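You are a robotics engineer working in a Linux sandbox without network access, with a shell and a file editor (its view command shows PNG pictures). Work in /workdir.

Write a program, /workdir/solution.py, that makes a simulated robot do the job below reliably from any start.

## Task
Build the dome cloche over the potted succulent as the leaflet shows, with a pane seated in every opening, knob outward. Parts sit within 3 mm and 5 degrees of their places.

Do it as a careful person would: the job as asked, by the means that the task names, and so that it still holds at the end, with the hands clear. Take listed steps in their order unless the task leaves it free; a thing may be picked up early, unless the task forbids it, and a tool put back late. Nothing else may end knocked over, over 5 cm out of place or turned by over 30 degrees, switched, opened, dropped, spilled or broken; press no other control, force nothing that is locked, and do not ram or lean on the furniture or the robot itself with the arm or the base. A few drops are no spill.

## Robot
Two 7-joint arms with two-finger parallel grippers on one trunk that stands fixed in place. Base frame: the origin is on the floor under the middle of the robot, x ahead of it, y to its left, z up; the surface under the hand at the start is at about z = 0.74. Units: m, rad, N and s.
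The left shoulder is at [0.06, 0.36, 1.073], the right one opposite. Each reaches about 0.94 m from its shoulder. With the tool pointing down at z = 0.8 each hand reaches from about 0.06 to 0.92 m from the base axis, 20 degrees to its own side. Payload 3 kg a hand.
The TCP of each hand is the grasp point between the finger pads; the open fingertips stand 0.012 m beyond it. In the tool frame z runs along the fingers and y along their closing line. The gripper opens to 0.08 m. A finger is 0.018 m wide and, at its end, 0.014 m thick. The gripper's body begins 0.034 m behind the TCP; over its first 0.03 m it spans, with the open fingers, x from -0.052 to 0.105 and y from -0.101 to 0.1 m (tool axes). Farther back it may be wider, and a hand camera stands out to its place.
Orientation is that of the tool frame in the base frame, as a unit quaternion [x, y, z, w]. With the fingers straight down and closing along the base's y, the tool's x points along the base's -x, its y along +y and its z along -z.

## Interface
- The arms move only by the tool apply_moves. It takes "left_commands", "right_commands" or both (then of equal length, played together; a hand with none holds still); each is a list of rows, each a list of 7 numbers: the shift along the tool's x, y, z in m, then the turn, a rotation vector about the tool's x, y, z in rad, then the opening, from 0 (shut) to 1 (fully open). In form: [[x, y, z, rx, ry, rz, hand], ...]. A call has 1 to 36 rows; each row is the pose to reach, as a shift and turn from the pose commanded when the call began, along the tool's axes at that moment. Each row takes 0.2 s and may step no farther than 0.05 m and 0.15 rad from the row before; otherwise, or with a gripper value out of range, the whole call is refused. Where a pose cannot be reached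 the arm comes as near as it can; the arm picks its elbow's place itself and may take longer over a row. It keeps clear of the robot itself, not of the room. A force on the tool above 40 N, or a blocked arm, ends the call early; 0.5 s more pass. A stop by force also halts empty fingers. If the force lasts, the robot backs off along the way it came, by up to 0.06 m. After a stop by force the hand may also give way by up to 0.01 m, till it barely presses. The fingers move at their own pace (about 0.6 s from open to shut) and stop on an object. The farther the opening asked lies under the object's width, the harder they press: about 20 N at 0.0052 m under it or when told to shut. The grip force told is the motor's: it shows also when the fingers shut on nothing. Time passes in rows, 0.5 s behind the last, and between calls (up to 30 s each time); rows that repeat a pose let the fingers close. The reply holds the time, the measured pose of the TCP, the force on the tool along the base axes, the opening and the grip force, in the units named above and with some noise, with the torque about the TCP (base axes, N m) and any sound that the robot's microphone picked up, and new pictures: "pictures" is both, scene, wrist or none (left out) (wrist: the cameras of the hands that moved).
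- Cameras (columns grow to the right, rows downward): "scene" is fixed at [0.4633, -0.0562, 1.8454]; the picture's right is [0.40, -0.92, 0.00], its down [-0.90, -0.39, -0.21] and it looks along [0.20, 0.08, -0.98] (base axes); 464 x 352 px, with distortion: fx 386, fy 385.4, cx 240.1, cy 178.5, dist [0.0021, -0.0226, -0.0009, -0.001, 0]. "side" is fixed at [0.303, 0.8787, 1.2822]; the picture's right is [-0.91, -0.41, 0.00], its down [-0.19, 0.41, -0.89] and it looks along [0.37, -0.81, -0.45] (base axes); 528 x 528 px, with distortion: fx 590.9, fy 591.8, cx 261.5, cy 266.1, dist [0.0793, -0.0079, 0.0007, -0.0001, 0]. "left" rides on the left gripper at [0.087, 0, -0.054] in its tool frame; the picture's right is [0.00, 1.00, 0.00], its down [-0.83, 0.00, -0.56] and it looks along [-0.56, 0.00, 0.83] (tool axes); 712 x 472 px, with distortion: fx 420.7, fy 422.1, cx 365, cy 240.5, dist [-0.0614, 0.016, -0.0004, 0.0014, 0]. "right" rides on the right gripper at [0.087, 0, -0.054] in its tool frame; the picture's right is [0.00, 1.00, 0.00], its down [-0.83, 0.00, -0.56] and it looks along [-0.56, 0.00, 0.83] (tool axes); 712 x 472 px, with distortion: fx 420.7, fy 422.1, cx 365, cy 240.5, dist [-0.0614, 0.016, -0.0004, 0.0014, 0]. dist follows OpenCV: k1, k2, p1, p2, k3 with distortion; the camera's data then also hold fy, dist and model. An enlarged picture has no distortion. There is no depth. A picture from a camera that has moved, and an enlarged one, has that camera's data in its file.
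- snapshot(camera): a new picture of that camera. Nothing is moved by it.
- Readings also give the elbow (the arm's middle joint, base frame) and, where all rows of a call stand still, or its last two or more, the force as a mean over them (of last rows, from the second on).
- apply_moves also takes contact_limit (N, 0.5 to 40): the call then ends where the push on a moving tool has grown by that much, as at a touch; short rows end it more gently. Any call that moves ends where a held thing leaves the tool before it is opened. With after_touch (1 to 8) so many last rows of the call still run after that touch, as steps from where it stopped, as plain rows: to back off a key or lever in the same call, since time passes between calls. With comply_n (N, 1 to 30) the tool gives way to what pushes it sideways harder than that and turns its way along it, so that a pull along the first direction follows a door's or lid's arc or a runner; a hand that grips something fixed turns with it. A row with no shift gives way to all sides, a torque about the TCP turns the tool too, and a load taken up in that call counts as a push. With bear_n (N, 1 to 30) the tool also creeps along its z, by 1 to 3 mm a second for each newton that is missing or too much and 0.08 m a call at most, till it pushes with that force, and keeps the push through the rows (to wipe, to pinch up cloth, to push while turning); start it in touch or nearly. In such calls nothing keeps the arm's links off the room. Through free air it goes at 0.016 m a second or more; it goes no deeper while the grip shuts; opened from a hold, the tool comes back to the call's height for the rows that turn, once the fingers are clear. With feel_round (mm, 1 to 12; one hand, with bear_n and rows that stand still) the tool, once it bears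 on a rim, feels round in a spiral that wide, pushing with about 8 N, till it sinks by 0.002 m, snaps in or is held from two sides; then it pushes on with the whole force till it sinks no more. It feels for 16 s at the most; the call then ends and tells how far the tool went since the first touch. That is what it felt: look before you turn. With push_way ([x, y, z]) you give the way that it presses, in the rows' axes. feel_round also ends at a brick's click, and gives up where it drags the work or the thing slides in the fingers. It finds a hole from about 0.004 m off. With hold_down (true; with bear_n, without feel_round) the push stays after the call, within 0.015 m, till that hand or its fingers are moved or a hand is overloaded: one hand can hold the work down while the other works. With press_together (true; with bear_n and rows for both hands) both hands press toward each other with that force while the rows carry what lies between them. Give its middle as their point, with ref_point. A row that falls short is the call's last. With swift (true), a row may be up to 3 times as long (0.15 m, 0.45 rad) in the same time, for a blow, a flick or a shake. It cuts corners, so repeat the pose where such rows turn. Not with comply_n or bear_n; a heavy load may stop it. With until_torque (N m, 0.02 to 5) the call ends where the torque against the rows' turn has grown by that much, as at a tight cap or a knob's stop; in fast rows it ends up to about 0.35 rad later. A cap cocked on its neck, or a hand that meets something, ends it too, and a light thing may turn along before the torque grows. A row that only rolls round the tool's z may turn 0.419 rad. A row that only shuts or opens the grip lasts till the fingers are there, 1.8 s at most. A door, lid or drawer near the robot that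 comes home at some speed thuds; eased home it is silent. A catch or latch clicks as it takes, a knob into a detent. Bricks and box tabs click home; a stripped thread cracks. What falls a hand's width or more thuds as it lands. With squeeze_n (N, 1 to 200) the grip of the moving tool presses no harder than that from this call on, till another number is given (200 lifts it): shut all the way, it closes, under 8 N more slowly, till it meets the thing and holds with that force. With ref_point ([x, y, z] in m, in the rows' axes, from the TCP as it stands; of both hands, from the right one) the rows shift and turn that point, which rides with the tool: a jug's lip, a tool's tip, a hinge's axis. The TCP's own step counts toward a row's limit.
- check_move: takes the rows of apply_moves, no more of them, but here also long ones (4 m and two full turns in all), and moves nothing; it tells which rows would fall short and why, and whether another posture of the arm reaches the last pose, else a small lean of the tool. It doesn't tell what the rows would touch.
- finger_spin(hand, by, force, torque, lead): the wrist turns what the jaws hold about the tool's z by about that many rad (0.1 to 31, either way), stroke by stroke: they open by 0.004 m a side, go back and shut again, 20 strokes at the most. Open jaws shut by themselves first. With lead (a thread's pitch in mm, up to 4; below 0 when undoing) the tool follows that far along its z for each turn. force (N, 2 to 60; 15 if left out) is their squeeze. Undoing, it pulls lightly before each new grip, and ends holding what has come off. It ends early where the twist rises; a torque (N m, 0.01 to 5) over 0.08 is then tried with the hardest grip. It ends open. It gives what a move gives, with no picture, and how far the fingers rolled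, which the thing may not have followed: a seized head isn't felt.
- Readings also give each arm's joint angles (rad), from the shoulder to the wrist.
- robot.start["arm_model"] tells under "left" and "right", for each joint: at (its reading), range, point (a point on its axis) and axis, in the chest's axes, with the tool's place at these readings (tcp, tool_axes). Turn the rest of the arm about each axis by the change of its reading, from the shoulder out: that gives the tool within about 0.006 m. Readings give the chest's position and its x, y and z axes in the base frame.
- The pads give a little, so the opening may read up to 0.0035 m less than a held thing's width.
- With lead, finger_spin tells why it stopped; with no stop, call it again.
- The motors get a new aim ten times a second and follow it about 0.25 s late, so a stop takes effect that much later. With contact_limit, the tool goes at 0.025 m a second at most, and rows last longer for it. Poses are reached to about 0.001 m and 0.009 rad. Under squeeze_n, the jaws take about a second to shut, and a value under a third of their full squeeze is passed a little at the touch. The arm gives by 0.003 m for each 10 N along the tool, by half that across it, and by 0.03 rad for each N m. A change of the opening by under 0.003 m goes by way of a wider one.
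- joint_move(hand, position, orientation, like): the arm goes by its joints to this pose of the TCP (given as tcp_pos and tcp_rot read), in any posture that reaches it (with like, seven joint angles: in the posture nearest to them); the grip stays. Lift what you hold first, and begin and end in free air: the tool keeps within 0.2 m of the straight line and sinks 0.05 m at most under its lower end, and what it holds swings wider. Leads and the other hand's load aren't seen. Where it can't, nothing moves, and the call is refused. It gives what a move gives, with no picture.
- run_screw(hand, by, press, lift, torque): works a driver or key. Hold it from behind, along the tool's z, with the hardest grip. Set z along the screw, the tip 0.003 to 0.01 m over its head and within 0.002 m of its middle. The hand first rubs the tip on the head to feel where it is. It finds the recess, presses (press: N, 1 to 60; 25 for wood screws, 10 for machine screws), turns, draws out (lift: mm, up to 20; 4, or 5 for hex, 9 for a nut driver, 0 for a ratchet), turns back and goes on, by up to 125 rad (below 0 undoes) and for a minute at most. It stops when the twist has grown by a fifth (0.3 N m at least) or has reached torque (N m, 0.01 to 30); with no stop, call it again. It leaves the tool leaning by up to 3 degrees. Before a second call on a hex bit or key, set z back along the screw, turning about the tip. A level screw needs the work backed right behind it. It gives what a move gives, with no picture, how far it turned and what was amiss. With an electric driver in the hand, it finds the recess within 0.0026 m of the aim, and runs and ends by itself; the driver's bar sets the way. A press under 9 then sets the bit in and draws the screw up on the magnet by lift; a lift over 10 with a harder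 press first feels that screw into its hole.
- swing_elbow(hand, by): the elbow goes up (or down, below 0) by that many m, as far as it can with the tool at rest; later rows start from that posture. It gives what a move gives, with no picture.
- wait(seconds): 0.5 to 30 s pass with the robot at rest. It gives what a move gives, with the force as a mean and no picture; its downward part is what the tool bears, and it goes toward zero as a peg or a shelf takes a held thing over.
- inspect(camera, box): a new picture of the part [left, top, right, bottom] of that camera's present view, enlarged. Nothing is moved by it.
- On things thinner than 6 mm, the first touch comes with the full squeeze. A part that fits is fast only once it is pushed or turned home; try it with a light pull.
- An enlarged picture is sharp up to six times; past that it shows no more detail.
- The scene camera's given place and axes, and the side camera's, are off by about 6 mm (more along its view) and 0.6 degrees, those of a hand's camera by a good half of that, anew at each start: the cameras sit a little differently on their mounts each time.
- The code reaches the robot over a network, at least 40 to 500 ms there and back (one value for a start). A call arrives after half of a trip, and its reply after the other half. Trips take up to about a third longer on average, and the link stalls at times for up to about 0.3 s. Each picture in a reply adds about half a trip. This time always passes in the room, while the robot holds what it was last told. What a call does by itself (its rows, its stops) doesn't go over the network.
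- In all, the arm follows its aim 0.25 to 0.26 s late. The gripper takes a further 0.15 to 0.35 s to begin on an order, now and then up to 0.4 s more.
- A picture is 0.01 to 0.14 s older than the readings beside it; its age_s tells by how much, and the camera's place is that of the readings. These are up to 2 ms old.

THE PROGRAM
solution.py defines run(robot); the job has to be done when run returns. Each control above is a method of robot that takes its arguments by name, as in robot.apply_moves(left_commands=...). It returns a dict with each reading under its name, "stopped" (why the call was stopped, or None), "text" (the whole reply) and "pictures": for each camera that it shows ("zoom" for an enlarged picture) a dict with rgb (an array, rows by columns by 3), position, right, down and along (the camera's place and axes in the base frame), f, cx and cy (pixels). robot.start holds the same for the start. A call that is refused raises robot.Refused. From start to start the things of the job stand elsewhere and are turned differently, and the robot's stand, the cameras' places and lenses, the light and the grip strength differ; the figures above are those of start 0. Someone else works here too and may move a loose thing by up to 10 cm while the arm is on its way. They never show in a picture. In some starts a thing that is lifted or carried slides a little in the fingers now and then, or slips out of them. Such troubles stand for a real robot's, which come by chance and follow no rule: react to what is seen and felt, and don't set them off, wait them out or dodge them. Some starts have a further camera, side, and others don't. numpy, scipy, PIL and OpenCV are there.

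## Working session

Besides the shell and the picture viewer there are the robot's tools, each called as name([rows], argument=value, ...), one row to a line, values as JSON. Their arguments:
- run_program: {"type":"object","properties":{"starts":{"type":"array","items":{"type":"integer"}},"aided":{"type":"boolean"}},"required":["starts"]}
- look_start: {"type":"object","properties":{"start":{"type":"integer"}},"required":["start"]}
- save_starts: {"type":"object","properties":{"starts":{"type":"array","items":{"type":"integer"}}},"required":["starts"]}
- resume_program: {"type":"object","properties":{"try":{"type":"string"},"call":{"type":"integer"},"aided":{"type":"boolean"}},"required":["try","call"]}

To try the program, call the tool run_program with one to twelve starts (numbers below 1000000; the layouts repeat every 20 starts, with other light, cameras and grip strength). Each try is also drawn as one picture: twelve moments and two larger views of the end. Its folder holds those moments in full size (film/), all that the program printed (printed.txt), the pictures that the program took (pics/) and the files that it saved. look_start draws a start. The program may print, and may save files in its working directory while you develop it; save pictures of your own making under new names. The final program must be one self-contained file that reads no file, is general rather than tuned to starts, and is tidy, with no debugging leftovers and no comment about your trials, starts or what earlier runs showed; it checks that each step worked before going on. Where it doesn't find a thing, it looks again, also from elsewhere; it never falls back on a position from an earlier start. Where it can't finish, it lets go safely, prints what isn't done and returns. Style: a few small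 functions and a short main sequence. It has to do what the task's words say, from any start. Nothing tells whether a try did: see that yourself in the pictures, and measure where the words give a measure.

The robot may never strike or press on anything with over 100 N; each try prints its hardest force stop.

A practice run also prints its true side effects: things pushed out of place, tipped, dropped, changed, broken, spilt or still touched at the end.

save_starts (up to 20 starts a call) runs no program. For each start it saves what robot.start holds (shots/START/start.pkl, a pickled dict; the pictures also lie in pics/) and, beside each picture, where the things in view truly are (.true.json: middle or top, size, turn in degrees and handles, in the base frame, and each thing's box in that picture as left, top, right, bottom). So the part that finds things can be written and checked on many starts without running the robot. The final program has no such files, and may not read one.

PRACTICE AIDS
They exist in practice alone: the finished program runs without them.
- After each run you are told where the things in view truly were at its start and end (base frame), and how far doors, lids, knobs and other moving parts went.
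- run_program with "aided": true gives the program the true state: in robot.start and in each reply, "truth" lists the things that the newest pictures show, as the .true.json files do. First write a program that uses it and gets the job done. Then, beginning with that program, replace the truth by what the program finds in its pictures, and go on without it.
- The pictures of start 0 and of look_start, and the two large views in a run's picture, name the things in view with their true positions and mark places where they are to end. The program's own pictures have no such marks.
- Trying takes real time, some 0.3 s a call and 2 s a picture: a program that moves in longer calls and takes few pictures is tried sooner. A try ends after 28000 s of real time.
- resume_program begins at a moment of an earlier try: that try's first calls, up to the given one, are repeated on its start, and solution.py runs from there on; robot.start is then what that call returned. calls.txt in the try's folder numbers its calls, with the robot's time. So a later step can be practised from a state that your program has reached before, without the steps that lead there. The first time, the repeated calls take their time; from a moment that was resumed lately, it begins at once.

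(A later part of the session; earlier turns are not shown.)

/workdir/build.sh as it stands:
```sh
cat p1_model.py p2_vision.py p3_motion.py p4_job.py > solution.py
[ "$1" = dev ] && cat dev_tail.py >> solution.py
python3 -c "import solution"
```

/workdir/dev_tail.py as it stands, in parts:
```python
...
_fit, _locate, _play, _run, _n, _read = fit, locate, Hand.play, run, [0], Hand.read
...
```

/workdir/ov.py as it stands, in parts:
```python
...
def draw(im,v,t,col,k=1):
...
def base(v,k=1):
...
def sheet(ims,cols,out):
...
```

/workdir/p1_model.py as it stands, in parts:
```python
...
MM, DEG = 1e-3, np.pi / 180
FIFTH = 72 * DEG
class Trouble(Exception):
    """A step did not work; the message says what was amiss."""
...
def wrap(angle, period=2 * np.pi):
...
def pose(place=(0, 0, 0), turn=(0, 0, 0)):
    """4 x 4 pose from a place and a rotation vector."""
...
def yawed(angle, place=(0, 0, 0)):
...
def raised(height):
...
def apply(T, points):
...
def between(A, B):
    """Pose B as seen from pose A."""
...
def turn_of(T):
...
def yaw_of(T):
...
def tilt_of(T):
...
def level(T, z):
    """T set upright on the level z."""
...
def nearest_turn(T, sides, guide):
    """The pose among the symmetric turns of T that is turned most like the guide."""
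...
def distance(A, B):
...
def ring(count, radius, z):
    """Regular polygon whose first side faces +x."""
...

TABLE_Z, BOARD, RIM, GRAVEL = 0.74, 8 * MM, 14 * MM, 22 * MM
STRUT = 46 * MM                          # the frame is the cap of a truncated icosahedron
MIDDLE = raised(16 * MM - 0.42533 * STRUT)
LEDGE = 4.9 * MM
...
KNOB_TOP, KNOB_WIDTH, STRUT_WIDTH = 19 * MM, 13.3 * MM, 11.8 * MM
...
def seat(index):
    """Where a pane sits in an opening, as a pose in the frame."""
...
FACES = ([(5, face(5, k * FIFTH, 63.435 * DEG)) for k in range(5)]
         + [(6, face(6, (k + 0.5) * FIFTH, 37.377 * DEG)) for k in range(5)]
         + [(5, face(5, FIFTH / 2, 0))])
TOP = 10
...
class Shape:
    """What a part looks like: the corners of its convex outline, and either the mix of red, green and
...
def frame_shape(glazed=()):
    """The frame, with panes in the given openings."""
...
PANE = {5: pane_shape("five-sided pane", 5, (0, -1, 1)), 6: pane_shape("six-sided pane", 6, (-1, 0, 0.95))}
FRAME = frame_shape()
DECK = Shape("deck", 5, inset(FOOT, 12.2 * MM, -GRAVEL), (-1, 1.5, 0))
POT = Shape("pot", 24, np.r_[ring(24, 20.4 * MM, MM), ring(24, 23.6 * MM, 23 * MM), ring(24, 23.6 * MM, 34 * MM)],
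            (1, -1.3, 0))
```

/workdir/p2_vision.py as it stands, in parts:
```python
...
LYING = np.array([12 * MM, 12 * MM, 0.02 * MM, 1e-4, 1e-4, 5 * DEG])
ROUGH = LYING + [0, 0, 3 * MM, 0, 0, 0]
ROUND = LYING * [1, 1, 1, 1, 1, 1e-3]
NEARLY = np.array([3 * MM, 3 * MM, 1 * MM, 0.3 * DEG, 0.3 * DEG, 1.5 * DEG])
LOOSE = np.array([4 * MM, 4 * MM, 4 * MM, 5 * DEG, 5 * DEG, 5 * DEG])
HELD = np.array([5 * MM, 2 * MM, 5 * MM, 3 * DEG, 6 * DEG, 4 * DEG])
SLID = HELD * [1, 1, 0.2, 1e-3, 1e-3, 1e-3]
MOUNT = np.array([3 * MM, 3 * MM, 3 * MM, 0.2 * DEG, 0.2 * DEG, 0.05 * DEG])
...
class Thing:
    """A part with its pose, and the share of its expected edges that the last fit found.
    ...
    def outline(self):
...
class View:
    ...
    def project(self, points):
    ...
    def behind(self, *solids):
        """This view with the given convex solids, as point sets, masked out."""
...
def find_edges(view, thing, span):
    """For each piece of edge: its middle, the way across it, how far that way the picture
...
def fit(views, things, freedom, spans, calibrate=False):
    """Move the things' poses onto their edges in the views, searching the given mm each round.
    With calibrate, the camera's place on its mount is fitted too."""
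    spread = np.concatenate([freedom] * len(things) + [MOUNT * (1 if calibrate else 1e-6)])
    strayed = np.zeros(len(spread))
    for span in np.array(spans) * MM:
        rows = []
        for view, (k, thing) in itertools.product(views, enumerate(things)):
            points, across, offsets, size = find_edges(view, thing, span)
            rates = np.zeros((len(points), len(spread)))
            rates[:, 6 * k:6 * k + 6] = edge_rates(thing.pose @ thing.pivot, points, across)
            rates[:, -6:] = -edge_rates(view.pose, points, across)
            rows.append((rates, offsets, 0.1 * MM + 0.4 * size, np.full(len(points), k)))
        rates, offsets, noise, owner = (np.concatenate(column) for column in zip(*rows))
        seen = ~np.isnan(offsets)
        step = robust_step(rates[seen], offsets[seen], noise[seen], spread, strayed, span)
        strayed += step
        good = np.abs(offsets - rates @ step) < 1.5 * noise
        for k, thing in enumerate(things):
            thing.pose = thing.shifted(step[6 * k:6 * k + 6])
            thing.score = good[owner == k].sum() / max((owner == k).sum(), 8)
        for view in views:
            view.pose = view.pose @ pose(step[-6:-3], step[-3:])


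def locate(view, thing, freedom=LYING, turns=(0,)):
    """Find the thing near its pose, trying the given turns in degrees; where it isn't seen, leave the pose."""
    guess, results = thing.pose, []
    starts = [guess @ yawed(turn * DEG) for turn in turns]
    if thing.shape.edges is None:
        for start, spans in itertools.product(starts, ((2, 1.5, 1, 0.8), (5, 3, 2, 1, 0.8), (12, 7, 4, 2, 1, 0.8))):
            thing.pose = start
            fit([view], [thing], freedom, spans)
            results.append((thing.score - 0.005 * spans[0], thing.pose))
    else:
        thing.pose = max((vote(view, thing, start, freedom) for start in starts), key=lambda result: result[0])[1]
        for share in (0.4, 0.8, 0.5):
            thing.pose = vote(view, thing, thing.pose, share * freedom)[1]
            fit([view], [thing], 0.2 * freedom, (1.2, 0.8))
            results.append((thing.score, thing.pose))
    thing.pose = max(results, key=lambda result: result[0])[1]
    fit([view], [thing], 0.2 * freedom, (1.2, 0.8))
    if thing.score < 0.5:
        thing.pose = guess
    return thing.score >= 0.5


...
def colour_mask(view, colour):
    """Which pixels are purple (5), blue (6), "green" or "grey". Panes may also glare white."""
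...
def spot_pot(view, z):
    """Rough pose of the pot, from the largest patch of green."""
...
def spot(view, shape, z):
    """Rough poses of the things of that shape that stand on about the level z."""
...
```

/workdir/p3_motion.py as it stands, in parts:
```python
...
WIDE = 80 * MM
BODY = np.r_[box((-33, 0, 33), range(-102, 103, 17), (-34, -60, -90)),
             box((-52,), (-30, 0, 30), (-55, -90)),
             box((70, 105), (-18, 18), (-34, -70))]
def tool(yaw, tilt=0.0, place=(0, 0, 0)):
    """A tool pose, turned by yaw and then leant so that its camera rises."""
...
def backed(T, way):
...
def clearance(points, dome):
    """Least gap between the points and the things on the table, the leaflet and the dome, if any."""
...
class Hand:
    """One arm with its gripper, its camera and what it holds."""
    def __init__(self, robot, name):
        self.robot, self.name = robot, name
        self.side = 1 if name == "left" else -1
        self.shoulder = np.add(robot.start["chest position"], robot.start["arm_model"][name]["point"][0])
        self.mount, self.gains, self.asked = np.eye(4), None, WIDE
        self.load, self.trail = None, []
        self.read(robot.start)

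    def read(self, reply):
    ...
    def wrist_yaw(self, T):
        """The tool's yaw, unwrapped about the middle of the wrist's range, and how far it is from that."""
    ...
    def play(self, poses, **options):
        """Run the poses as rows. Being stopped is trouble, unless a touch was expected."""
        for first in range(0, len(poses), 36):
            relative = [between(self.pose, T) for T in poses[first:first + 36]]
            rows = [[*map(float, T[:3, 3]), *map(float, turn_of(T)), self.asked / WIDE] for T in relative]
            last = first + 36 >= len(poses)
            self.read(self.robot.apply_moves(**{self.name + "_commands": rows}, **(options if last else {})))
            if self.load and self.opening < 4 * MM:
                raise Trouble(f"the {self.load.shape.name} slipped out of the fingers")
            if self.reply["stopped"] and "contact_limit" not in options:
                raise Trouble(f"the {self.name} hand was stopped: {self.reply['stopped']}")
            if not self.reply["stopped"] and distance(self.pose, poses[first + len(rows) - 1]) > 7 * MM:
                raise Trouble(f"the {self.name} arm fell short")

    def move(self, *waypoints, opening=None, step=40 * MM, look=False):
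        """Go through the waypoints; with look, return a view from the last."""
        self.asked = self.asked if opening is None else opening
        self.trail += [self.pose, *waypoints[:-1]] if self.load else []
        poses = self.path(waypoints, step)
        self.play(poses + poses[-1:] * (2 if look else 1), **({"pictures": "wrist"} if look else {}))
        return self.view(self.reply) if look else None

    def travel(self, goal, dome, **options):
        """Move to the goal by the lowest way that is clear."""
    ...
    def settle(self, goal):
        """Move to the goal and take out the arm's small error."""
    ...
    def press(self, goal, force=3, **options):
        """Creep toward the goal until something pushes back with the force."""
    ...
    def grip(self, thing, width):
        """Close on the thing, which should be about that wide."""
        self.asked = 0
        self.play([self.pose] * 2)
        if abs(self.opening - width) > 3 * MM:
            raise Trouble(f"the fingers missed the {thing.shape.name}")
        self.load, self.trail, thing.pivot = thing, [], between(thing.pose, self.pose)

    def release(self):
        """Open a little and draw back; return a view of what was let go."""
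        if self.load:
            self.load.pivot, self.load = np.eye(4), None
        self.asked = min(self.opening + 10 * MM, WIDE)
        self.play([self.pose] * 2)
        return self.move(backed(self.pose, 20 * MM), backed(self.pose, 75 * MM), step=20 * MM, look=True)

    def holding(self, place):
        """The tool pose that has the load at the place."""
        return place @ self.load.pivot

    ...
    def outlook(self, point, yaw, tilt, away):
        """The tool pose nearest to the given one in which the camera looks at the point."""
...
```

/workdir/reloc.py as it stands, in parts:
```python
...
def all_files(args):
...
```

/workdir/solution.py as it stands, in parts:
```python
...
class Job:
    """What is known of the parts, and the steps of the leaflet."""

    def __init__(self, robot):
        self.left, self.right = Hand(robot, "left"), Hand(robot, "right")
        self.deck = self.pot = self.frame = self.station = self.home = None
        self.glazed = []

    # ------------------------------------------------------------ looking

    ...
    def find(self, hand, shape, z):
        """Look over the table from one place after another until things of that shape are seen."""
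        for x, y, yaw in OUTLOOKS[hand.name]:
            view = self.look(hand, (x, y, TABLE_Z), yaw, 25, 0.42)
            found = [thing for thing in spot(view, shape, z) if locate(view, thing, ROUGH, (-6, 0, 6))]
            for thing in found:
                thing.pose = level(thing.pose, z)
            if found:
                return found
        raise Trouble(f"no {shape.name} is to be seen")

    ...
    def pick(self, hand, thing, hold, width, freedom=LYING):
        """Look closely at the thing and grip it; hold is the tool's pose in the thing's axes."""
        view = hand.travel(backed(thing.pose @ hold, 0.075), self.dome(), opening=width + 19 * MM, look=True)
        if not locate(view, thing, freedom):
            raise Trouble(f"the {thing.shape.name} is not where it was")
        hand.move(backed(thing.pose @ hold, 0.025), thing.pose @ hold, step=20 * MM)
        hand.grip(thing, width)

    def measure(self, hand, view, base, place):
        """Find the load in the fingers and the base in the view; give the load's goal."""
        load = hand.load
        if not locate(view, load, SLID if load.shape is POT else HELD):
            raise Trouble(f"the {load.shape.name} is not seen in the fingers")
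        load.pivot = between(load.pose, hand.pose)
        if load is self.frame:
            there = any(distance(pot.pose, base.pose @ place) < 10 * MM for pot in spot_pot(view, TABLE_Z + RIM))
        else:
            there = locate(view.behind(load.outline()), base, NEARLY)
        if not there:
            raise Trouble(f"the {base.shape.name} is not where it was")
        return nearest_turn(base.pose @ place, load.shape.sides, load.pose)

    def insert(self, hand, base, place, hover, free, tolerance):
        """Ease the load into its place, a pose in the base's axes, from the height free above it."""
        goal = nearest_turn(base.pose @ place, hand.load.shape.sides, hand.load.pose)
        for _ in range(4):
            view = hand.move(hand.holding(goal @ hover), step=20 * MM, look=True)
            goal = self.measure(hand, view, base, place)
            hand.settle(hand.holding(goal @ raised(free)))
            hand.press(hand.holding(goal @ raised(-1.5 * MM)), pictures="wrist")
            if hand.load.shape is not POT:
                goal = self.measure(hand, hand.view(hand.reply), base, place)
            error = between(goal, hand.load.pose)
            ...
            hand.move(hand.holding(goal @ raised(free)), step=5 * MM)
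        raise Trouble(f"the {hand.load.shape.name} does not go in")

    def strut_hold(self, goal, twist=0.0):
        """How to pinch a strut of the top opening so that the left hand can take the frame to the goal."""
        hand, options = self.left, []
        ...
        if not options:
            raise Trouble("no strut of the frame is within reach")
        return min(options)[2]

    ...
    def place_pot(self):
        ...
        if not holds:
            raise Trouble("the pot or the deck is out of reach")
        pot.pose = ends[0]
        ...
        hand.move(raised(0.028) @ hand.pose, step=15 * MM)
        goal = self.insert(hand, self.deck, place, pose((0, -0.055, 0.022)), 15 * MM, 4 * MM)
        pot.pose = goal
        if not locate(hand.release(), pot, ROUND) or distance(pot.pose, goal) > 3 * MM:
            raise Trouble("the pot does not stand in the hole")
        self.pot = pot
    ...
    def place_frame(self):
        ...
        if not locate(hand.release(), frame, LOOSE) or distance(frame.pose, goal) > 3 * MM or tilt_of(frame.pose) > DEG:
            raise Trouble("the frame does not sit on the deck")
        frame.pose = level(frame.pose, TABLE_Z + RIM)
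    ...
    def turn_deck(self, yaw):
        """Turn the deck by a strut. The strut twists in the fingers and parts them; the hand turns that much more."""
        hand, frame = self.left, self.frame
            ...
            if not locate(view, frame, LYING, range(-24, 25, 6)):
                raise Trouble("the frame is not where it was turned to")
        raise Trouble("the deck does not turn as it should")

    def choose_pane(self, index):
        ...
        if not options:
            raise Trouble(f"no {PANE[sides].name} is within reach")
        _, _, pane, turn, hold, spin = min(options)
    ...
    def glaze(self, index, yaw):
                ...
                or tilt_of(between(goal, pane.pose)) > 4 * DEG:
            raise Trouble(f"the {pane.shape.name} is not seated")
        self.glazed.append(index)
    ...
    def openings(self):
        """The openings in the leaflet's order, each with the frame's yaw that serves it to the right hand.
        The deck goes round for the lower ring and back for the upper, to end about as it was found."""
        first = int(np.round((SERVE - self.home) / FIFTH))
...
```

View /workdir/v/a.png

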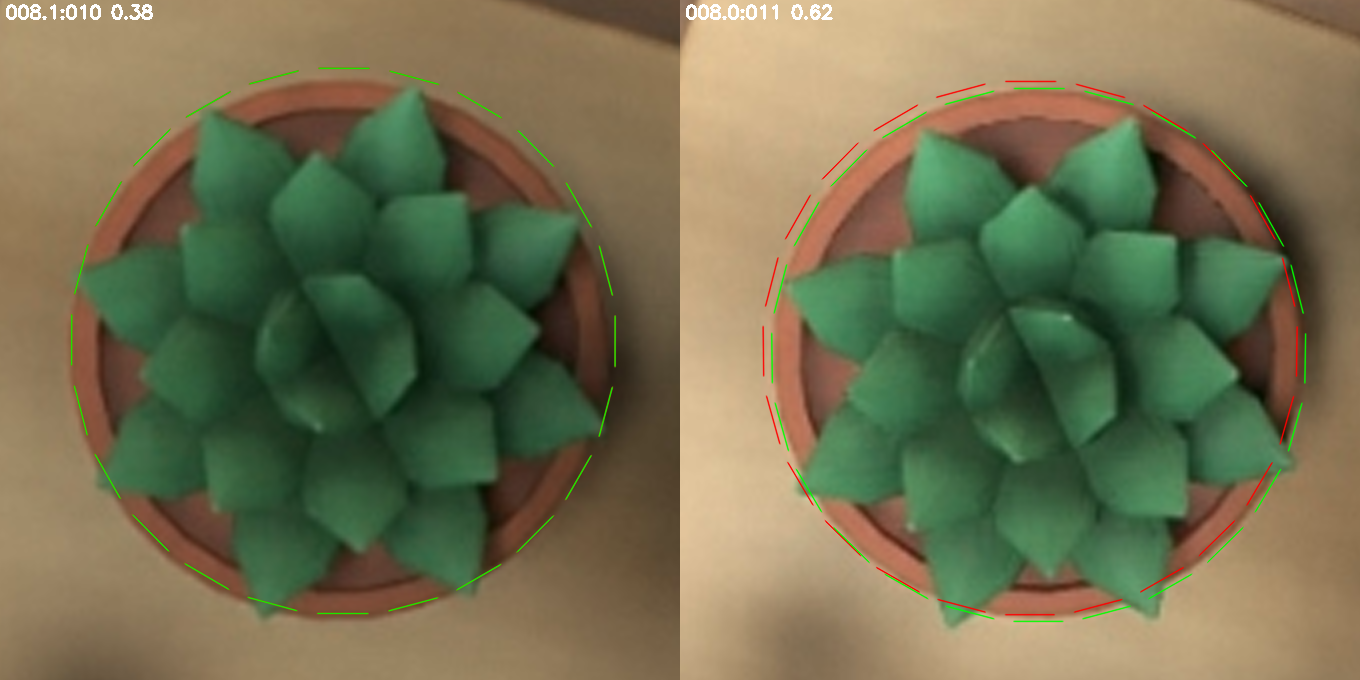

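```bash
cd /workdir && cp p4_job.py old/p4_job_008.py && cp p3_motion.py old/p3_motion_008.py && cp p2_vision.py old/p2_vision_008.py && python3 - <<'E'
s=open('p1_model.py').read()
s=s.replace('''POT = Shape("pot", 24, np.r_[ring(24, 20.4 * MM, MM), ring(24, 23.6 * MM, 23 * MM), ring(24, 23.6 * MM, 34 * MM)],
            (1, -1.3, 0))''','''POT = Shape("pot", 24, np.r_[ring(24, 20.4, 1), ring(24, 23.45, 23), ring(24, 23.45, 34)] * MM, (1, -1.6, 0.6))''')
s=s.replace('''TABLE_Z, BOARD, RIM, GRAVEL = 0.74, 8 * MM, 14 * MM, 22 * MM
''','''TABLE_Z, BOARD, RIM, GRAVEL = 0.74, 8 * MM, 14 * MM, 22 * MM
LEVELS = TABLE_Z + np.array([0, BOARD, RIM, GRAVEL])
''')
open('p1_model.py','w').write(s)

s=open('p2_vision.py').read()
s=s.replace('''    guess, results = thing.pose, []
    starts = [''','''    guess, results = thing.pose, []
    if thing.shape is POT:
        view = view.behind()
        view.hidden[colour_mask(view, "green") > 0] = 255
    starts = [''')
s=s.replace('''ROUGH = LYING + [0, 0, 3 * MM, 0, 0, 0]
ROUND = LYING * [1, 1, 1, 1, 1, 1e-3]
''','''ROUGH = LYING + [0, 0, 4 * MM, 0, 0, 0]
''')
s=s.replace('''    """Move the things' poses onto their edges in the views, searching the given mm each round.
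    With calibrate, the camera's place on its mount is fitted too."""
    spread = np.concatenate([freedom] * len(things) + [MOUNT * (1 if calibrate else 1e-6)])
''','''    """Move the things' poses onto their edges in the views, searching the given mm each round.
    With calibrate, the camera's place on its mount is fitted too."""
    spread = [freedom * [1, 1, 1, 1, 1, 1e-3 if thing.shape is POT else 1] for thing in things]
    spread = np.concatenate(spread + [MOUNT * (1 if calibrate else 1e-6)])
''')
open('p2_vision.py','w').write(s)

s=open('p3_motion.py').read()
s=s.replace("self.load, self.trail = None, []","self.load = self.origin = None")
s=s.replace("        self.trail += [self.pose, *waypoints[:-1]] if self.load else []\n","")
s=s.replace("self.load, self.trail, thing.pivot = thing, [], between(thing.pose, self.pose)","self.load, self.origin, thing.pivot = thing, thing.pose, between(thing.pose, self.pose)")
old=s[s.index("    def release("):s.index("    def holding(")]
new='''    def unload(self):
        if self.load:
            self.load.pivot, self.load = np.eye(4), None

    def release(self):
        """Open a little and draw back; return a view of what was let go."""
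        self.unload()
        self.asked = min(self.opening + 10 * MM, WIDE)
        self.play([self.pose] * 2)
        return self.move(backed(self.pose, 20 * MM), backed(self.pose, 75 * MM), step=20 * MM, look=True)

    def put_back(self, dome):
        """Set the load down where it was picked up."""
        lift = raised(0.085 if self.load.shape is FRAME else 0.035)
        self.move(self.holding(self.load.pose @ lift), step=10 * MM)
        self.travel(self.holding(self.origin @ lift), dome, step=30 * MM)
        self.move(self.holding(self.origin @ raised(14 * MM)), step=15 * MM)
        self.press(self.holding(self.origin @ raised(-2 * MM)))

'''
s=s.replace(old,new)
s=s.replace('''            if self.load and self.opening < 4 * MM:
                raise Trouble(f"the {self.load.shape.name} slipped out of the fingers")
''','''            if self.load and self.opening < 4 * MM:
                name = self.load.shape.name
                self.unload()
                raise Trouble(f"the {name} slipped out of the fingers")
''')
open('p3_motion.py','w').write(s)
E
cat > p4_job.py <<'E'
# ---------------------------------------------------------------- the job

STATION = np.array([0.765, 0.125])       # where both arms work best on the deck
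SERVE = 176 * DEG                        # the way an opening should face for the right hand
PARKED = {"left": tool(-45 * DEG, 0, (0.62, 0.42, 0.95)), "right": tool(150 * DEG, 0, (0.62, -0.24, 0.95))}
OUTLOOKS = {"left": [(0.75, 0.25, 0), (0.75, 0.42, -60), (0.75, 0.08, -90), (0.66, 0.25, -160)],
            "right": [(0.74, -0.18, 175), (0.7, 0.02, 150), (0.75, -0.33, 120), (0.66, 0.2, 170)]}


class Job:
    """What is known of the parts, and the steps of the leaflet."""

    def __init__(self, robot):
        self.robot, self.left, self.right = robot, Hand(robot, "left"), Hand(robot, "right")
        self.deck = self.frame = self.station = self.home = None
        self.glazed, self.troubled = [], False

    # ------------------------------------------------------------ looking

    def dome(self):
        return self.frame.pose if self.frame and self.frame is not self.left.load else None

    def look(self, hand, point, yaw, tilt, away):
        return hand.travel(hand.outlook(np.array(point), yaw * DEG, tilt * DEG, away), self.dome(), look=True)

    def outlooks(self, hand):
        """Views over the table from one place after another."""
        return (self.look(hand, (x, y, TABLE_Z), yaw, 25, 0.42) for x, y, yaw in OUTLOOKS[hand.name])

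    def park(self, hand):
        if distance(hand.pose, PARKED[hand.name]) > 10 * MM:
            hand.travel(PARKED[hand.name], self.dome())

    def find(self, hand, shape, z):
        """The things of that shape that stand on about the level z."""
        for view in self.outlooks(hand):
            found = [thing for thing in spot(view, shape, z) if locate(view, thing, ROUGH, (-6, 0, 6))]
            if found:
                return found
        raise Trouble(f"no {shape.name} is to be seen")

    def find_deck(self):
        deck = self.find(self.left, DECK, TABLE_Z)[0]
        deck.pose = level(deck.pose, TABLE_Z)
        if not locate(self.look(self.left, deck.pose[:3, 3], -40, 15, 0.25), deck):
            raise Trouble("the deck is not where it was")
        self.deck = deck

    def find_dome(self):
        """Find the deck with the frame on it anew."""
        frame, last = self.frame, self.frame.pose
        for view in self.outlooks(self.left):
            for place in [last] + [thing.pose for thing in spot(view, FRAME, TABLE_Z + RIM) + spot(view, DECK, TABLE_Z)]:
                frame.pose = yawed(yaw_of(last), (*place[:2, 3], TABLE_Z + RIM))
                if locate(view, frame, LYING, range(-30, 31, 6)):
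                    return
            frame.pose = last
        raise Trouble("the frame is not to be seen on the deck")

    def calibrate(self, hand, shape, z):
        """Fit the camera's place on its mount to the things of that shape, as seen from four sides."""
        things = self.find(hand, shape, z)
        for thing in things:
            thing.pose = level(thing.pose, z)
        middle = np.mean([thing.pose[:3, 3] for thing in things], 0) + [0, 0, 0.02]
        views = [self.look(hand, middle, yaw * hand.side, tilt, away)
                 for yaw, tilt, away in ((0, 10, 0.35), (-60, 25, 0.2), (-120, 5, 0.3), (-175, 30, 0.18))]
        fit(views, things, LYING, (12, 8, 4, 2, 1.2, 0.8), calibrate=True)
        if np.median([thing.score for thing in things]) < 0.8:
            raise Trouble(f"the views of the {shape.name} do not agree")
        hand.mount = between(views[0].given, views[0].pose)
        return things

    # ------------------------------------------------------------ handling

    def pick(self, hand, thing, hold, width, freedom):
        """Look closely at the thing and grip it; hold is the tool's pose in the thing's axes."""
        view = hand.travel(backed(thing.pose @ hold, 0.075), self.dome(), opening=width + 19 * MM, look=True)
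        if not locate(view, thing, freedom):
            raise Trouble(f"the {thing.shape.name} is not where it was")
        z = LEVELS[np.abs(LEVELS - thing.pose[2, 3]).argmin()]
        if tilt_of(thing.pose) < 4 * DEG and abs(thing.pose[2, 3] - z) < 3 * MM:
            thing.pose = level(thing.pose, z)
            fit([view], [thing], LYING, (1.5, 1, 0.8))
        hand.move(backed(thing.pose @ hold, 0.025), thing.pose @ hold, step=20 * MM)
        hand.grip(thing, width)

    def measure(self, hand, view, base, place):
        """Find the load in the fingers and the base in the view; give the load's goal."""
        load = hand.load
        if not locate(view, load, SLID if load.shape is POT else HELD):
            raise Trouble(f"the {load.shape.name} is not seen in the fingers")
        load.pivot = between(load.pose, hand.pose)
        if load is self.frame:
            there = any(distance(pot.pose, base.pose @ place) < 10 * MM for pot in spot_pot(view, TABLE_Z + RIM))
        else:
            there = locate(view.behind(load.outline()), base, NEARLY)
        if not there:
            raise Trouble(f"the {base.shape.name} is not where it was")
        return nearest_turn(base.pose @ place, load.shape.sides, load.pose)

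    def insert(self, hand, base, place, hover, free, tolerance):
        """Ease the load into its place, a pose in the base's axes, from the height free above it."""
        goal = nearest_turn(base.pose @ place, hand.load.shape.sides, hand.load.pose)
        for _ in range(4):
            view = hand.move(hand.holding(goal @ hover), step=20 * MM, look=True)
            goal = self.measure(hand, view, base, place)
            hand.settle(hand.holding(goal @ raised(free)))
            hand.press(hand.holding(goal @ raised(-1.5 * MM)), pictures="wrist")
            if hand.load.shape is not POT:
                goal = self.measure(hand, hand.view(hand.reply), base, place)
            error = between(goal, hand.load.pose)
            if error[2, 3] < tolerance and tilt_of(error) < 2.5 * DEG:
                return goal
            hand.move(hand.holding(goal @ raised(free)), step=5 * MM)
        raise Trouble(f"the {hand.load.shape.name} does not go in")

    def strut_hold(self, goal, twist=0.0):
        """How to pinch a strut of the top opening so that the left hand can take the frame to the goal."""
        hand, options = self.left, []
        for k, half in itertools.product(range(5), (-1, 1)):
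            hold = FACES[TOP][1] @ yawed(k * FIFTH) @ tool(half * 90 * DEG, 0, (29.5 * MM, 0, -8 * MM))
            start, end = self.frame.pose @ hold, goal @ hold @ yawed(-twist)
            (first, strain), (last, more) = hand.wrist_yaw(start), hand.wrist_yaw(end)
            slack = min(hand.slack(start), hand.slack(end), hand.slack(backed(start, 0.075)))
            if 5 + k not in self.glazed and slack > 0 and abs(last - first) < np.pi:
                options.append((max(strain, more) - 20 * min(slack, 0.05), len(options), hold))
        if not options:
            raise Trouble("no strut of the frame is within reach")
        return min(options)[2]

    def turn_deck(self, yaw):
        """Turn the deck by a strut. The strut twists in the fingers and parts them; the hand turns that much more."""
        hand, frame = self.left, self.frame
        goal = yawed(yaw, (*self.station, TABLE_Z + RIM))
        for _ in range(4):
            turn = wrap(yaw - yaw_of(frame.pose))
            if abs(turn) < 7 * DEG and distance(frame.pose, goal) < 11 * MM:
                return self.park(hand)
            frame.pose = level(frame.pose, goal[2, 3])
            self.pick(hand, frame, self.strut_hold(goal, np.sign(turn) * 32 * DEG), STRUT_WIDTH, LYING)
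            start, hold, pinch = frame.pose, frame.pivot, hand.opening
            turn, twist = wrap(yaw - yaw_of(start)), 0.0
            hand.unload()
            hand.move(*[pose(share * (goal - start)[:3, 3]) @ start @ yawed(share * turn) @ hold
                        for share in np.linspace(0, 1, int(abs(turn) / 0.08) + 4)])
            frame.pose = goal
            for _ in range(5):
                felt = np.sign(turn) * np.clip((hand.opening - pinch) / (18 * MM), 0, 35 * DEG)
                if abs(felt - twist) < 3 * DEG:
                    break
                twist = felt
                hand.move(goal @ hold @ yawed(-twist))
            if not locate(hand.release(), frame, LYING, range(-18, 19, 6)):
                raise Trouble("the frame is not where it was turned to")
        raise Trouble("the deck does not turn as it should")

    def choose_pane(self, index, panes):
        """One of the panes, turned to suit; the hold on its knob; and its seat, turned to suit."""
        hand, sides, options = self.right, FACES[index][0], []
        period = 2 * np.pi / sides
        for twist, lean, m in itertools.product((0, -12, 12, -24, 24), (0, 8, 15, 22), range(5 if index == TOP else 1)):
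            hold = tool(twist * DEG, lean * DEG, (0, 0, (17 + 0.06 * lean) * MM))
            end = self.frame.pose @ seat(index) @ yawed(m * period) @ hold
            for pane, k in itertools.product(panes, range(sides)):
                start = pane.pose @ yawed(k * period) @ hold
                slack = min(hand.slack(start), hand.slack(end), hand.slack(raised(0.04) @ end))
                gap = min(clearance(apply(start, BODY), self.dome()), clearance(apply(end, BODY), None)) if slack > 0 else 0
                if gap > 4 * MM:
                    swing = abs(hand.wrist_yaw(start)[0] - hand.wrist_yaw(end)[0])
                    cost = lean + abs(twist) / 2 + 8 * swing + 30 * start[0, 3] - 600 * (min(slack, 0.02) + min(gap, 0.02))
                    options.append((cost, len(options), pane, k * period, hold, m * period))
        if not options:
            raise Trouble(f"no {PANE[sides].name} is within reach")
        _, _, pane, turn, hold, spin = min(options)
        pane.pose = pane.pose @ yawed(turn)
        return pane, hold, seat(index) @ yawed(spin)

    def pane_in(self, index):
        """Look into the opening: the pane that lies in it, as a list of one or none."""
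        hand, place = self.right, self.frame.pose @ seat(index)
        stands = [backed(place @ yawed(m * FIFTH) @ tool(0, 15 * DEG), 0.09) for m in range(5 if index == TOP else 1)]
        view = hand.travel(max(stands, key=hand.slack), self.dome(), opening=WIDE / 2, look=True)
        if not locate(view, self.frame, LYING):
            raise Trouble("the frame is not where it was")
        pane = Thing(PANE[FACES[index][0]], self.frame.pose @ seat(index))
        return [pane] if locate(view, pane, LOOSE, (0, -15, 15, 30)) else []

    def seated(self, pane, index):
        goal = nearest_turn(self.frame.pose @ seat(index), pane.shape.sides, pane.pose)
        return distance(pane.pose, goal) < 2.2 * MM and np.linalg.norm(turn_of(between(goal, pane.pose))) < 4 * DEG

    # ------------------------------------------------------------ the steps

    def survey(self):
        self.deck = self.calibrate(self.left, DECK, TABLE_Z)[0]
        self.park(self.left)
        way = STATION - self.deck.pose[:2, 3]
        self.station = STATION - way * np.clip(1 - 0.036 / np.linalg.norm(way), 0, 0.3)
        self.calibrate(self.right, PANE[5], TABLE_Z + BOARD)

    def place_pot(self):
        hand, place = self.right, raised(RIM)
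        pot = self.find(hand, POT, TABLE_Z + BOARD)[0]
        holds = [tool(195 * DEG, lean * DEG, (0, 0, 31 * MM)) for lean in (30, 35, 40, 45)]
        ends = [pose(pot.pose[:3, 3]), pose((self.deck.pose @ place)[:3, 3])]
        holds = [hold for hold in holds if min(hand.slack(end @ hold) for end in ends) > 4 * MM]
        if not holds:
            raise Trouble("the pot or the deck is out of reach")
        pot.pose = ends[0]
        self.pick(hand, pot, holds[0], 46 * MM, ROUGH)
        hand.move(raised(0.028) @ hand.pose, step=15 * MM)
        goal = pot.pose = self.insert(hand, self.deck, place, pose((0, -0.055, 0.022)), 15 * MM, 4 * MM)
        hand.unload()
        if not locate(hand.release(), pot) or distance(pot.pose, goal) > 3 * MM:
            raise Trouble("the pot does not stand in the hole")
        self.park(hand)

    def place_frame(self):
        hand, place = self.left, raised(RIM)
        frame = self.frame = self.find(hand, FRAME, TABLE_Z)[0]
        goal = nearest_turn(self.deck.pose @ place, 5, frame.pose)
        self.pick(hand, frame, self.strut_hold(goal), STRUT_WIDTH, ROUGH)
        over = hand.holding(raised(0.07) @ goal)
        hand.move(raised(over[2, 3] - hand.pose[2, 3]) @ hand.pose, over, step=20 * MM)
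        goal = self.insert(hand, self.deck, place, raised(0.035), 14 * MM, 2.5 * MM)
        if not locate(hand.release(), frame, LOOSE) or distance(frame.pose, goal) > 3 * MM or tilt_of(frame.pose) > DEG:
            raise Trouble("the frame does not sit on the deck")
        frame.pose = level(frame.pose, TABLE_Z + RIM)
        self.home = yaw_of(frame.pose)

    def glaze(self, index, yaw):
        hand, frame = self.right, self.frame
        if index != TOP:
            self.turn_deck(yaw)
        lodged = self.pane_in(index) if self.troubled else []
        if not (lodged and self.seated(lodged[0], index)):
            pane, hold, place = self.choose_pane(index, lodged or self.find(hand, PANE[FACES[index][0]], TABLE_Z + BOARD))
            self.pick(hand, pane, hold, KNOB_WIDTH, LOOSE)
            hand.move(hand.holding(pane.pose @ raised(0.027)), step=15 * MM)
            if not lodged:
                beside = level(frame.pose @ place, pane.pose[2, 3])
                beside[:2, 3] = frame.pose[:2, 3] + (-0.13, -0.2)
                hand.travel(hand.holding(beside), self.dome(), step=30 * MM)
                hand.travel(hand.holding(frame.pose @ place @ raised(0.04)), self.dome(), step=30 * MM)
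            self.insert(hand, frame, place, raised(0.025), 10 * MM, 1.2 * MM)
            if not locate(hand.release(), pane, LOOSE) or not self.seated(pane, index):
                raise Trouble(f"the {pane.shape.name} is not seated")
        self.glazed.append(index)
        frame.shape = frame_shape(self.glazed)
        self.park(hand)

    def openings(self):
        """The openings in the leaflet's order, each with the frame's yaw that serves it to the right hand.
        The deck goes round for the lower ring and back for the upper, to end about as it was found."""
        first = int(np.round((SERVE - self.home) / FIFTH))
        last = int(np.round((SERVE - self.home) / FIFTH - 0.5))
        lower = [(k % 5, SERVE - k * FIFTH) for k in range(first, first - 5, -1)]
        upper = [(5 + k % 5, SERVE - (k + 0.5) * FIFTH) for k in range(last - 4, last + 1)]
        upper[-1] = upper[-1][0], upper[-1][1] + np.clip(wrap(self.home - upper[-1][1]), -22 * DEG, 22 * DEG)
        return lower + upper + [(TOP, upper[-1][1])]

    # ------------------------------------------------------------ trouble

    def clear_hands(self):
        """Put back whatever is held, and park both hands."""
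        for hand in (self.right, self.left):
            if hand.load:
                hand.put_back(self.dome())
            if hand.pose[2, 3] < 0.92:
                hand.release()
            self.park(hand)

    def attempt(self, step, *arguments):
        """Do a step. After trouble, clear the hands, look for the deck again and repeat the step."""
        for _ in range(6):
            try:
                if self.troubled:
                    self.clear_hands()
                    if self.deck:
                        self.find_deck() if self.home is None else self.find_dome()
                        self.park(self.left)
                step(*arguments)
                self.troubled = False
                return
            except (Trouble, self.robot.Refused) as trouble:
                self.troubled = True
                print(f"Trouble: {trouble}")
        raise Trouble(step.__name__.replace("_", " "))


def run(robot):
    job = Job(robot)
    try:
        job.attempt(job.survey)
        job.attempt(job.place_pot)
        job.attempt(job.place_frame)
        for index, yaw in job.openings():
            job.attempt(job.glaze, index, yaw)
        print("The cloche is built.")
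    except Trouble as step:
        print(f"Not done: {step}; {len(FACES) - len(job.glazed)} openings have no pane.")
        job.clear_hands()
E
python3 - <<'E'
s=open('/workdir/p4_job.py').read()
s=s.replace('''        goal = pot.pose = self.insert(hand, self.deck, place, pose((0, -0.055, 0.022)), 15 * MM, 4 * MM)
        hand.unload()
''','''        goal = self.insert(hand, self.deck, place, pose((0, -0.055, 0.022)), 15 * MM, 4 * MM)
        hand.unload()
        pot.pose = goal
''')
open('/workdir/p4_job.py','w').write(s)
E
sh build.sh dev; python3 reloc.py '*:all:pot' | cut -c1-150 | tail -20
```

```text
005.0 021 pot place_pot<run< s0.95 [763.3 124.2 755.2] y7.2 t0.5 [0.2 0.5 0. ] [-0.  0.  0.] | was s0.96 [ 0.1  0.5 -0. ] 0.02s
005.0 025 pot measure<insert s0.50 [763.3 125.6 755.2] y7.2 t0.5 [ 0.2  1.4 -0. ] [0. 0. 0.] | was s0.37 [0. 0. 0.] 0.03s
006.0 008 pot find<place_pot s0.60 [ 887.2 -113.6  748.6] y-6.0 t0.0 [0.7 1.1 0.6] [ 0. -0. -6.] | was s0.63 [ 0.3  0.6 -0.5] 0.06s
006.0 009 pot pick<place_pot s0.94 [ 886.1 -114.6  748. ] y0.0 t0.0 [-0.7 -0.5 -0. ] [ 0. -0.  0.] | was s0.88 [-0.7 -0.5 -0. ] 0.02s
006.0 010 pot measure<insert s0.75 [770.3  70.2 777.6] y7.1 t0.2 [-0.1 -0.5 -0.1] [ 0. -0. -0.] | was s0.82 [ 1.2 -0.7 -1.4] 0.02s
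006.0 012 pot place_pot<run< s1.00 [763.3 123.9 753.9] y7.2 t0.3 [ 0.2 -0.4 -0. ] [ 0. -0. -0.] | was s0.96 [ 0.1 -0.4 -0. ] 0.02s
007.0 011 pot find<place_pot s0.67 [ 887.1 -112.8  747.9] y-6.0 t0.0 [ 1.2  1.9 -0.1] [ 0. -0. -6.] | was s0.64 [ 0.7  1.3 -2. ] 0.06s
007.0 012 pot pick<place_pot s0.94 [ 886.5 -114.5  748. ] y0.0 t0.0 [ 0.  -1.1 -0. ] [ 0. -0.  0.] | was s0.79 [-0.  -1.3 -0. ] 0.02s
007.0 013 pot measure<insert s0.73 [769.   69.7 776.7] y7.7 t0.2 [-0.3 -0.9 -0.4] [ 0. -0.  0.] | was s0.80 [-0.6 -0.9 -0. ] 0.02s
007.0 015 pot place_pot<run< s0.95 [763.2 124.2 753.6] y7.3 t0.0 [ 0.2  0.3 -0. ] [-0.  0.  0.] | was s0.96 [ 0.1  0.3 -0. ] 0.02s
007.1 009 pot find<place_pot s0.60 [ 870.6 -101.9  753.4] y6.0 t0.0 [-0.5 -0.9  5.4] [-0. -0.  6.] | was s0.69 [ 0.5  0.9 -1. ] 0.06s
007.1 010 pot pick<place_pot s0.84 [ 870.9 -100.   748. ] y-0.0 t0.0 [-0.7  0.2 -0. ] [ 0. -0. -0.] | was s0.62 [-0.8  0.1 -0. ] 0.02s
007.1 011 pot measure<insert s0.56 [799.4  55.7 774.7] y4.6 t0.2 [-0.3  0.4  0.1] [-0. -0. -0.] | was s0.71 [-0.6  0.3  0.2] 0.02s
007.1 013 pot place_pot<run< s1.00 [794.9 110.4 753.9] y4.5 t0.1 [ 0.4 -0.5 -0. ] [-0.  0. -0.] | was s0.96 [ 0.3 -0.5 -0. ] 0.02s
008.0 010 pot find<place_pot s0.69 [ 887.  -113.5  747.9] y6.0 t0.0 [ 1.1  1.4 -0.1] [ 0. -0.  6.] | was s0.69 [ 0.8  1.3 -1.8] 0.06s
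008.0 011 pot pick<place_pot s0.94 [ 886.3 -114.3  748. ] y0.0 t0.0 [-0.3 -0.7 -0. ] [ 0. -0.  0.] | was s0.62 [-0.4 -0.9 -0. ] 0.02s
008.0 012 pot measure<insert s0.71 [770.6  71.4 776.6] y7.2 t0.3 [-0.1 -1.1 -0.1] [ 0. -0.  0.] | was s0.76 [-0.4 -1.4  0.4] 0.02s
008.0 014 pot place_pot<run< s1.00 [763.1 124.2 753.6] y7.3 t0.0 [-0.1  0.2 -0. ] [-0. -0.  0.] | was s0.96 [-0.2  0.2 -0. ] 0.02s
008.1 009 pot find<place_pot s0.66 [ 872.1 -100.3  748.9] y6.0 t0.0 [0.6 1.4 0.9] [-0. -0.  6.] | was s0.67 [ 0.3  1.2 -0.7] 0.06s
008.1 010 pot pick<place_pot s0.71 [ 870.9 -100.4  748. ] y-0.0 t0.0 [-0.9  0.1 -0. ] [ 0. -0. -0.] | was s0.38 [0. 0. 0.] 0.02s
```

```bash
cd /workdir && cat > t_pot.py <<'E'
from reloc import *
ims=[]
for fn in all_files(sys.argv[1:]):
    rec,(v,),(t,)=load(fn); S._locate(v,t,rec['freedom'],rec['turns'])
    p,_,off,size=S.find_edges(v,t,1.5e-3); o=np.argsort(v.project(p)[:,0]); z=S.apply(np.linalg.inv(t.pose),p)[:,2]
    print(fn[5:],'%.2f'%t.score,' '.join('%d:%.1f'%(a*1e3,b*1e3) for a,b in zip(z[o],off[o])))
    im=base(v,3); draw(im,v,t,(0,255,0),3); ims.append(im[270*3:420*3,240*3:490*3])
sheet(ims[-4:],2,'v/a.png')
E
python3 t_pot.py '*:all:pot:measure' | cut -c1-220
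```

```text
005_start0/fit017.pkl 0.73 23:0.6 18:0.4 14:0.2 9:0.1 5:-0.1 1:-0.2 1:0.0 1:-0.1 1:-0.1 1:-0.3 5:-0.4 9:0.0 14:0.1 18:0.2 23:0.3
005_start0/fit019.pkl 0.73 23:0.5 18:0.3 14:0.2 9:0.0 5:-0.1 1:-0.1 1:-0.1 1:-0.1 0:-0.2 1:-0.4 5:-0.3 9:0.1 14:0.2 18:0.4 23:0.3
005_start0/fit025.pkl 0.50 34:0.0 34:-0.7 34:-0.3 30:-0.9 26:-0.8 34:nan 23:-1.5 33:nan 18:-0.2 14:nan 9:nan 5:nan 33:nan 1:nan 34:nan 1:0.4 33:nan 1:0.0 1:0.1 33:nan 1:nan 33:nan 0:nan 34:nan 0:nan 33:-0.4 0:0.2 5:-0.5 
006_start0/fit010.pkl 0.75 23:0.7 18:0.4 14:0.2 9:-0.0 5:-0.0 1:-0.2 1:0.1 1:-0.1 1:-0.1 1:-0.4 5:-0.1 9:0.0 14:0.2 18:0.3 23:0.2 26:-0.1
007_start0/fit013.pkl 0.73 23:0.6 18:0.4 14:0.1 9:0.1 5:-0.3 1:-0.4 1:-0.0 1:-0.1 1:-0.1 0:-0.2 5:-0.2 9:0.0 14:0.2 18:0.3 23:0.3
007_start1/fit011.pkl 0.56 26:0.0 23:0.3 23:0.3 18:0.1 14:-0.1 9:-0.1 5:-0.2 1:-0.2 0:-0.4 1:-0.5 1:0.1 5:0.7 9:0.6 14:0.4 18:0.3 23:0.0 26:-0.2 30:-0.0
008_start0/fit012.pkl 0.71 18:0.6 14:0.7 9:0.7 5:0.6 1:0.0 1:-0.3 1:-0.1 1:0.0 1:-0.0 1:-0.3 5:-0.2 9:0.1 14:0.1 18:0.2 23:0.3 26:-0.1 30:0.0
```

View /workdir/v/a.png

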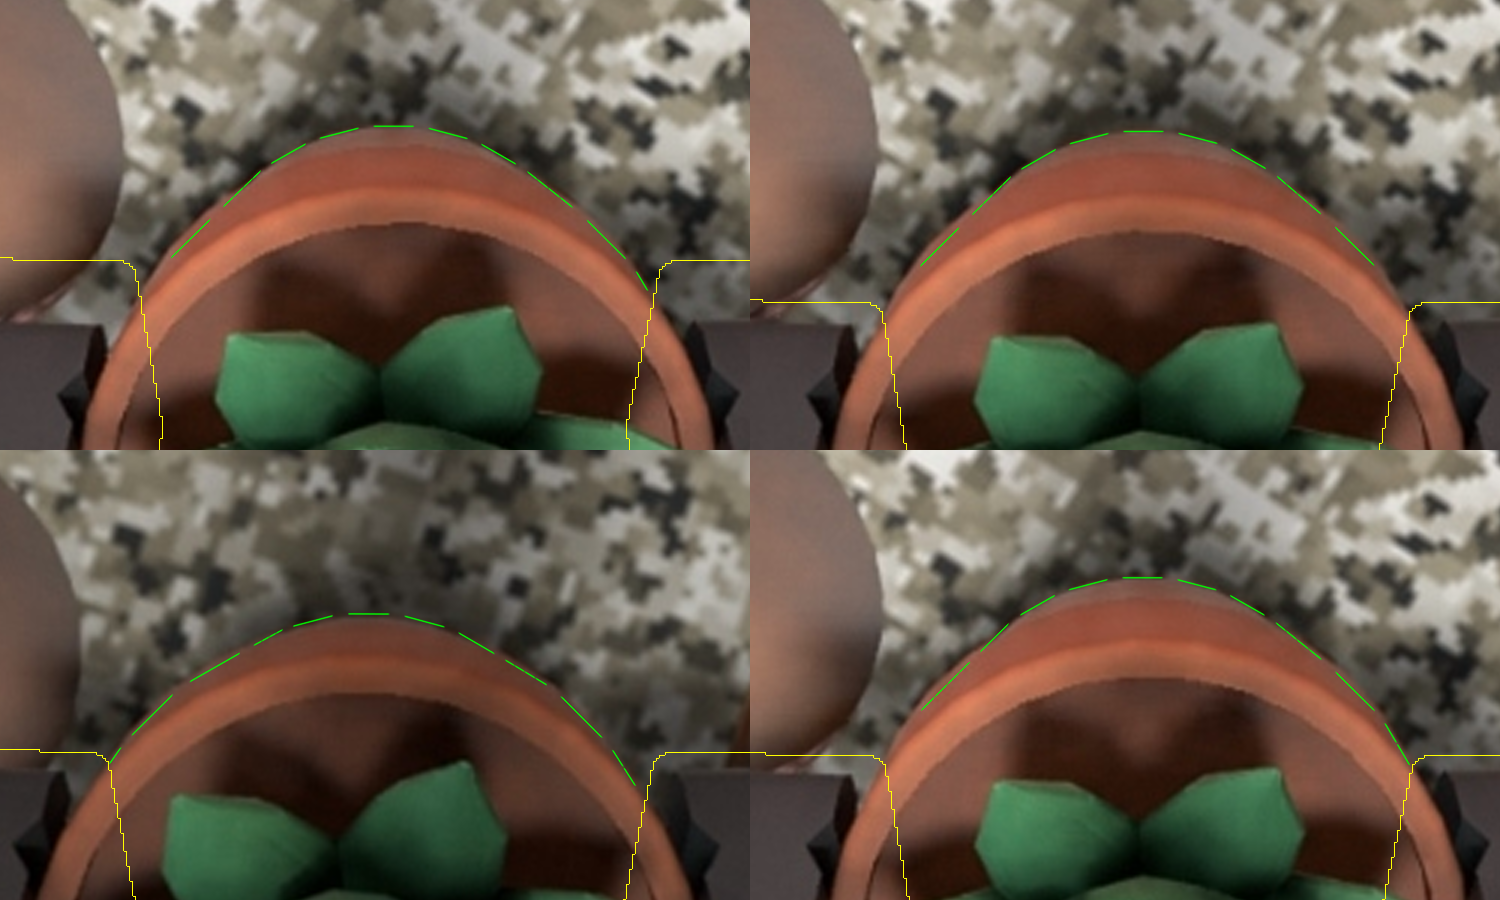

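```bash
cd /workdir && cat > t_pot2.py <<'E'
from reloc import *
D=[load(fn) for fn in all_files(['*:all:pot:measure']) if 'fit025' not in fn]
res=[]
for r1 in (19.6,20,20.4):
 for z2,r2 in ((10,21.6),(10,22),(10,22.4),(6,21.4),(6,22)):
  for z3 in (19,21,23):
    S.POT.corners=np.r_[S.ring(24,r1,1),S.ring(24,r2,z2),S.ring(24,23.45,z3),S.ring(24,23.45,34)]*1e-3; sc=[];e=[];xs=[]
    for rec,(v,),(t,) in D:
        t.pose=rec['things'][0][1]; b=t.pose; S._locate(v,t,rec['freedom']); sc.append(t.score); off=S.find_edges(v,t,1e-3)[2]; e.append(np.nanmean(off**2)); xs.append(S.between(b,t.pose)[0,3]*1e3)
    res.append((np.sqrt(np.mean(e))*1e3,np.mean(sc),min(sc),r1,z2,r2,z3,np.mean(xs)))
for r in sorted(res)[:8]: print(np.round(r,2).tolist())
E
python3 t_pot2.py
```

```text
[0.12, 1.0, 1.0, 20.0, 10.0, 21.6, 21.0, -0.26]
[0.14, 0.99, 0.93, 20.4, 10.0, 21.6, 19.0, -0.58]
[0.16, 0.96, 0.88, 20.4, 10.0, 22.0, 19.0, -0.64]
[0.17, 0.93, 0.88, 20.0, 10.0, 21.6, 19.0, -0.4]
[0.17, 0.96, 0.87, 20.4, 6.0, 21.4, 19.0, -0.62]
[0.18, 0.91, 0.85, 20.4, 10.0, 21.6, 21.0, -0.42]
[0.18, 0.91, 0.82, 20.0, 10.0, 21.6, 23.0, -0.14]
[0.2, 0.91, 0.87, 19.6, 10.0, 21.6, 23.0, 0.01]
```

```bash
cd /workdir && python3 - <<'E'
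s=open('p1_model.py').read()
old=s[s.index('POT = Shape('):]
s=s.replace(old,'''POT = Shape("pot", 24, np.concatenate([ring(24, r * MM, z * MM) for r, z in ((20, 1), (23.45, 21), (23.45, 34))]),
            (1, -1.6, 0.6))


''')
open('p1_model.py','w').write(s)
E
sh build.sh dev; python3 reloc.py '*:all:pot' | cut -c1-150 | awk '{print $1,$2,$4,$5}' | paste - - -
```

```text
005.0 015 find<place_pot s0.54	005.0 016 pick<place_pot s0.83	005.0 017 measure<insert s1.00
005.0 019 measure<insert s1.00	005.0 021 place_pot<run< s0.95	005.0 025 measure<insert s0.41
006.0 008 find<place_pot s0.58	006.0 009 pick<place_pot s0.94	006.0 010 measure<insert s1.00
006.0 012 place_pot<run< s1.00	007.0 011 find<place_pot s0.62	007.0 012 pick<place_pot s0.94
007.0 013 measure<insert s1.00	007.0 015 place_pot<run< s0.95	007.1 009 find<place_pot s0.58
007.1 010 pick<place_pot s0.84	007.1 011 measure<insert s1.00	007.1 013 place_pot<run< s1.00
008.0 010 find<place_pot s0.56	008.0 011 pick<place_pot s0.94	008.0 012 measure<insert s1.00
008.0 014 place_pot<run< s1.00	008.1 009 find<place_pot s0.53	008.1 010 pick<place_pot s0.71
```

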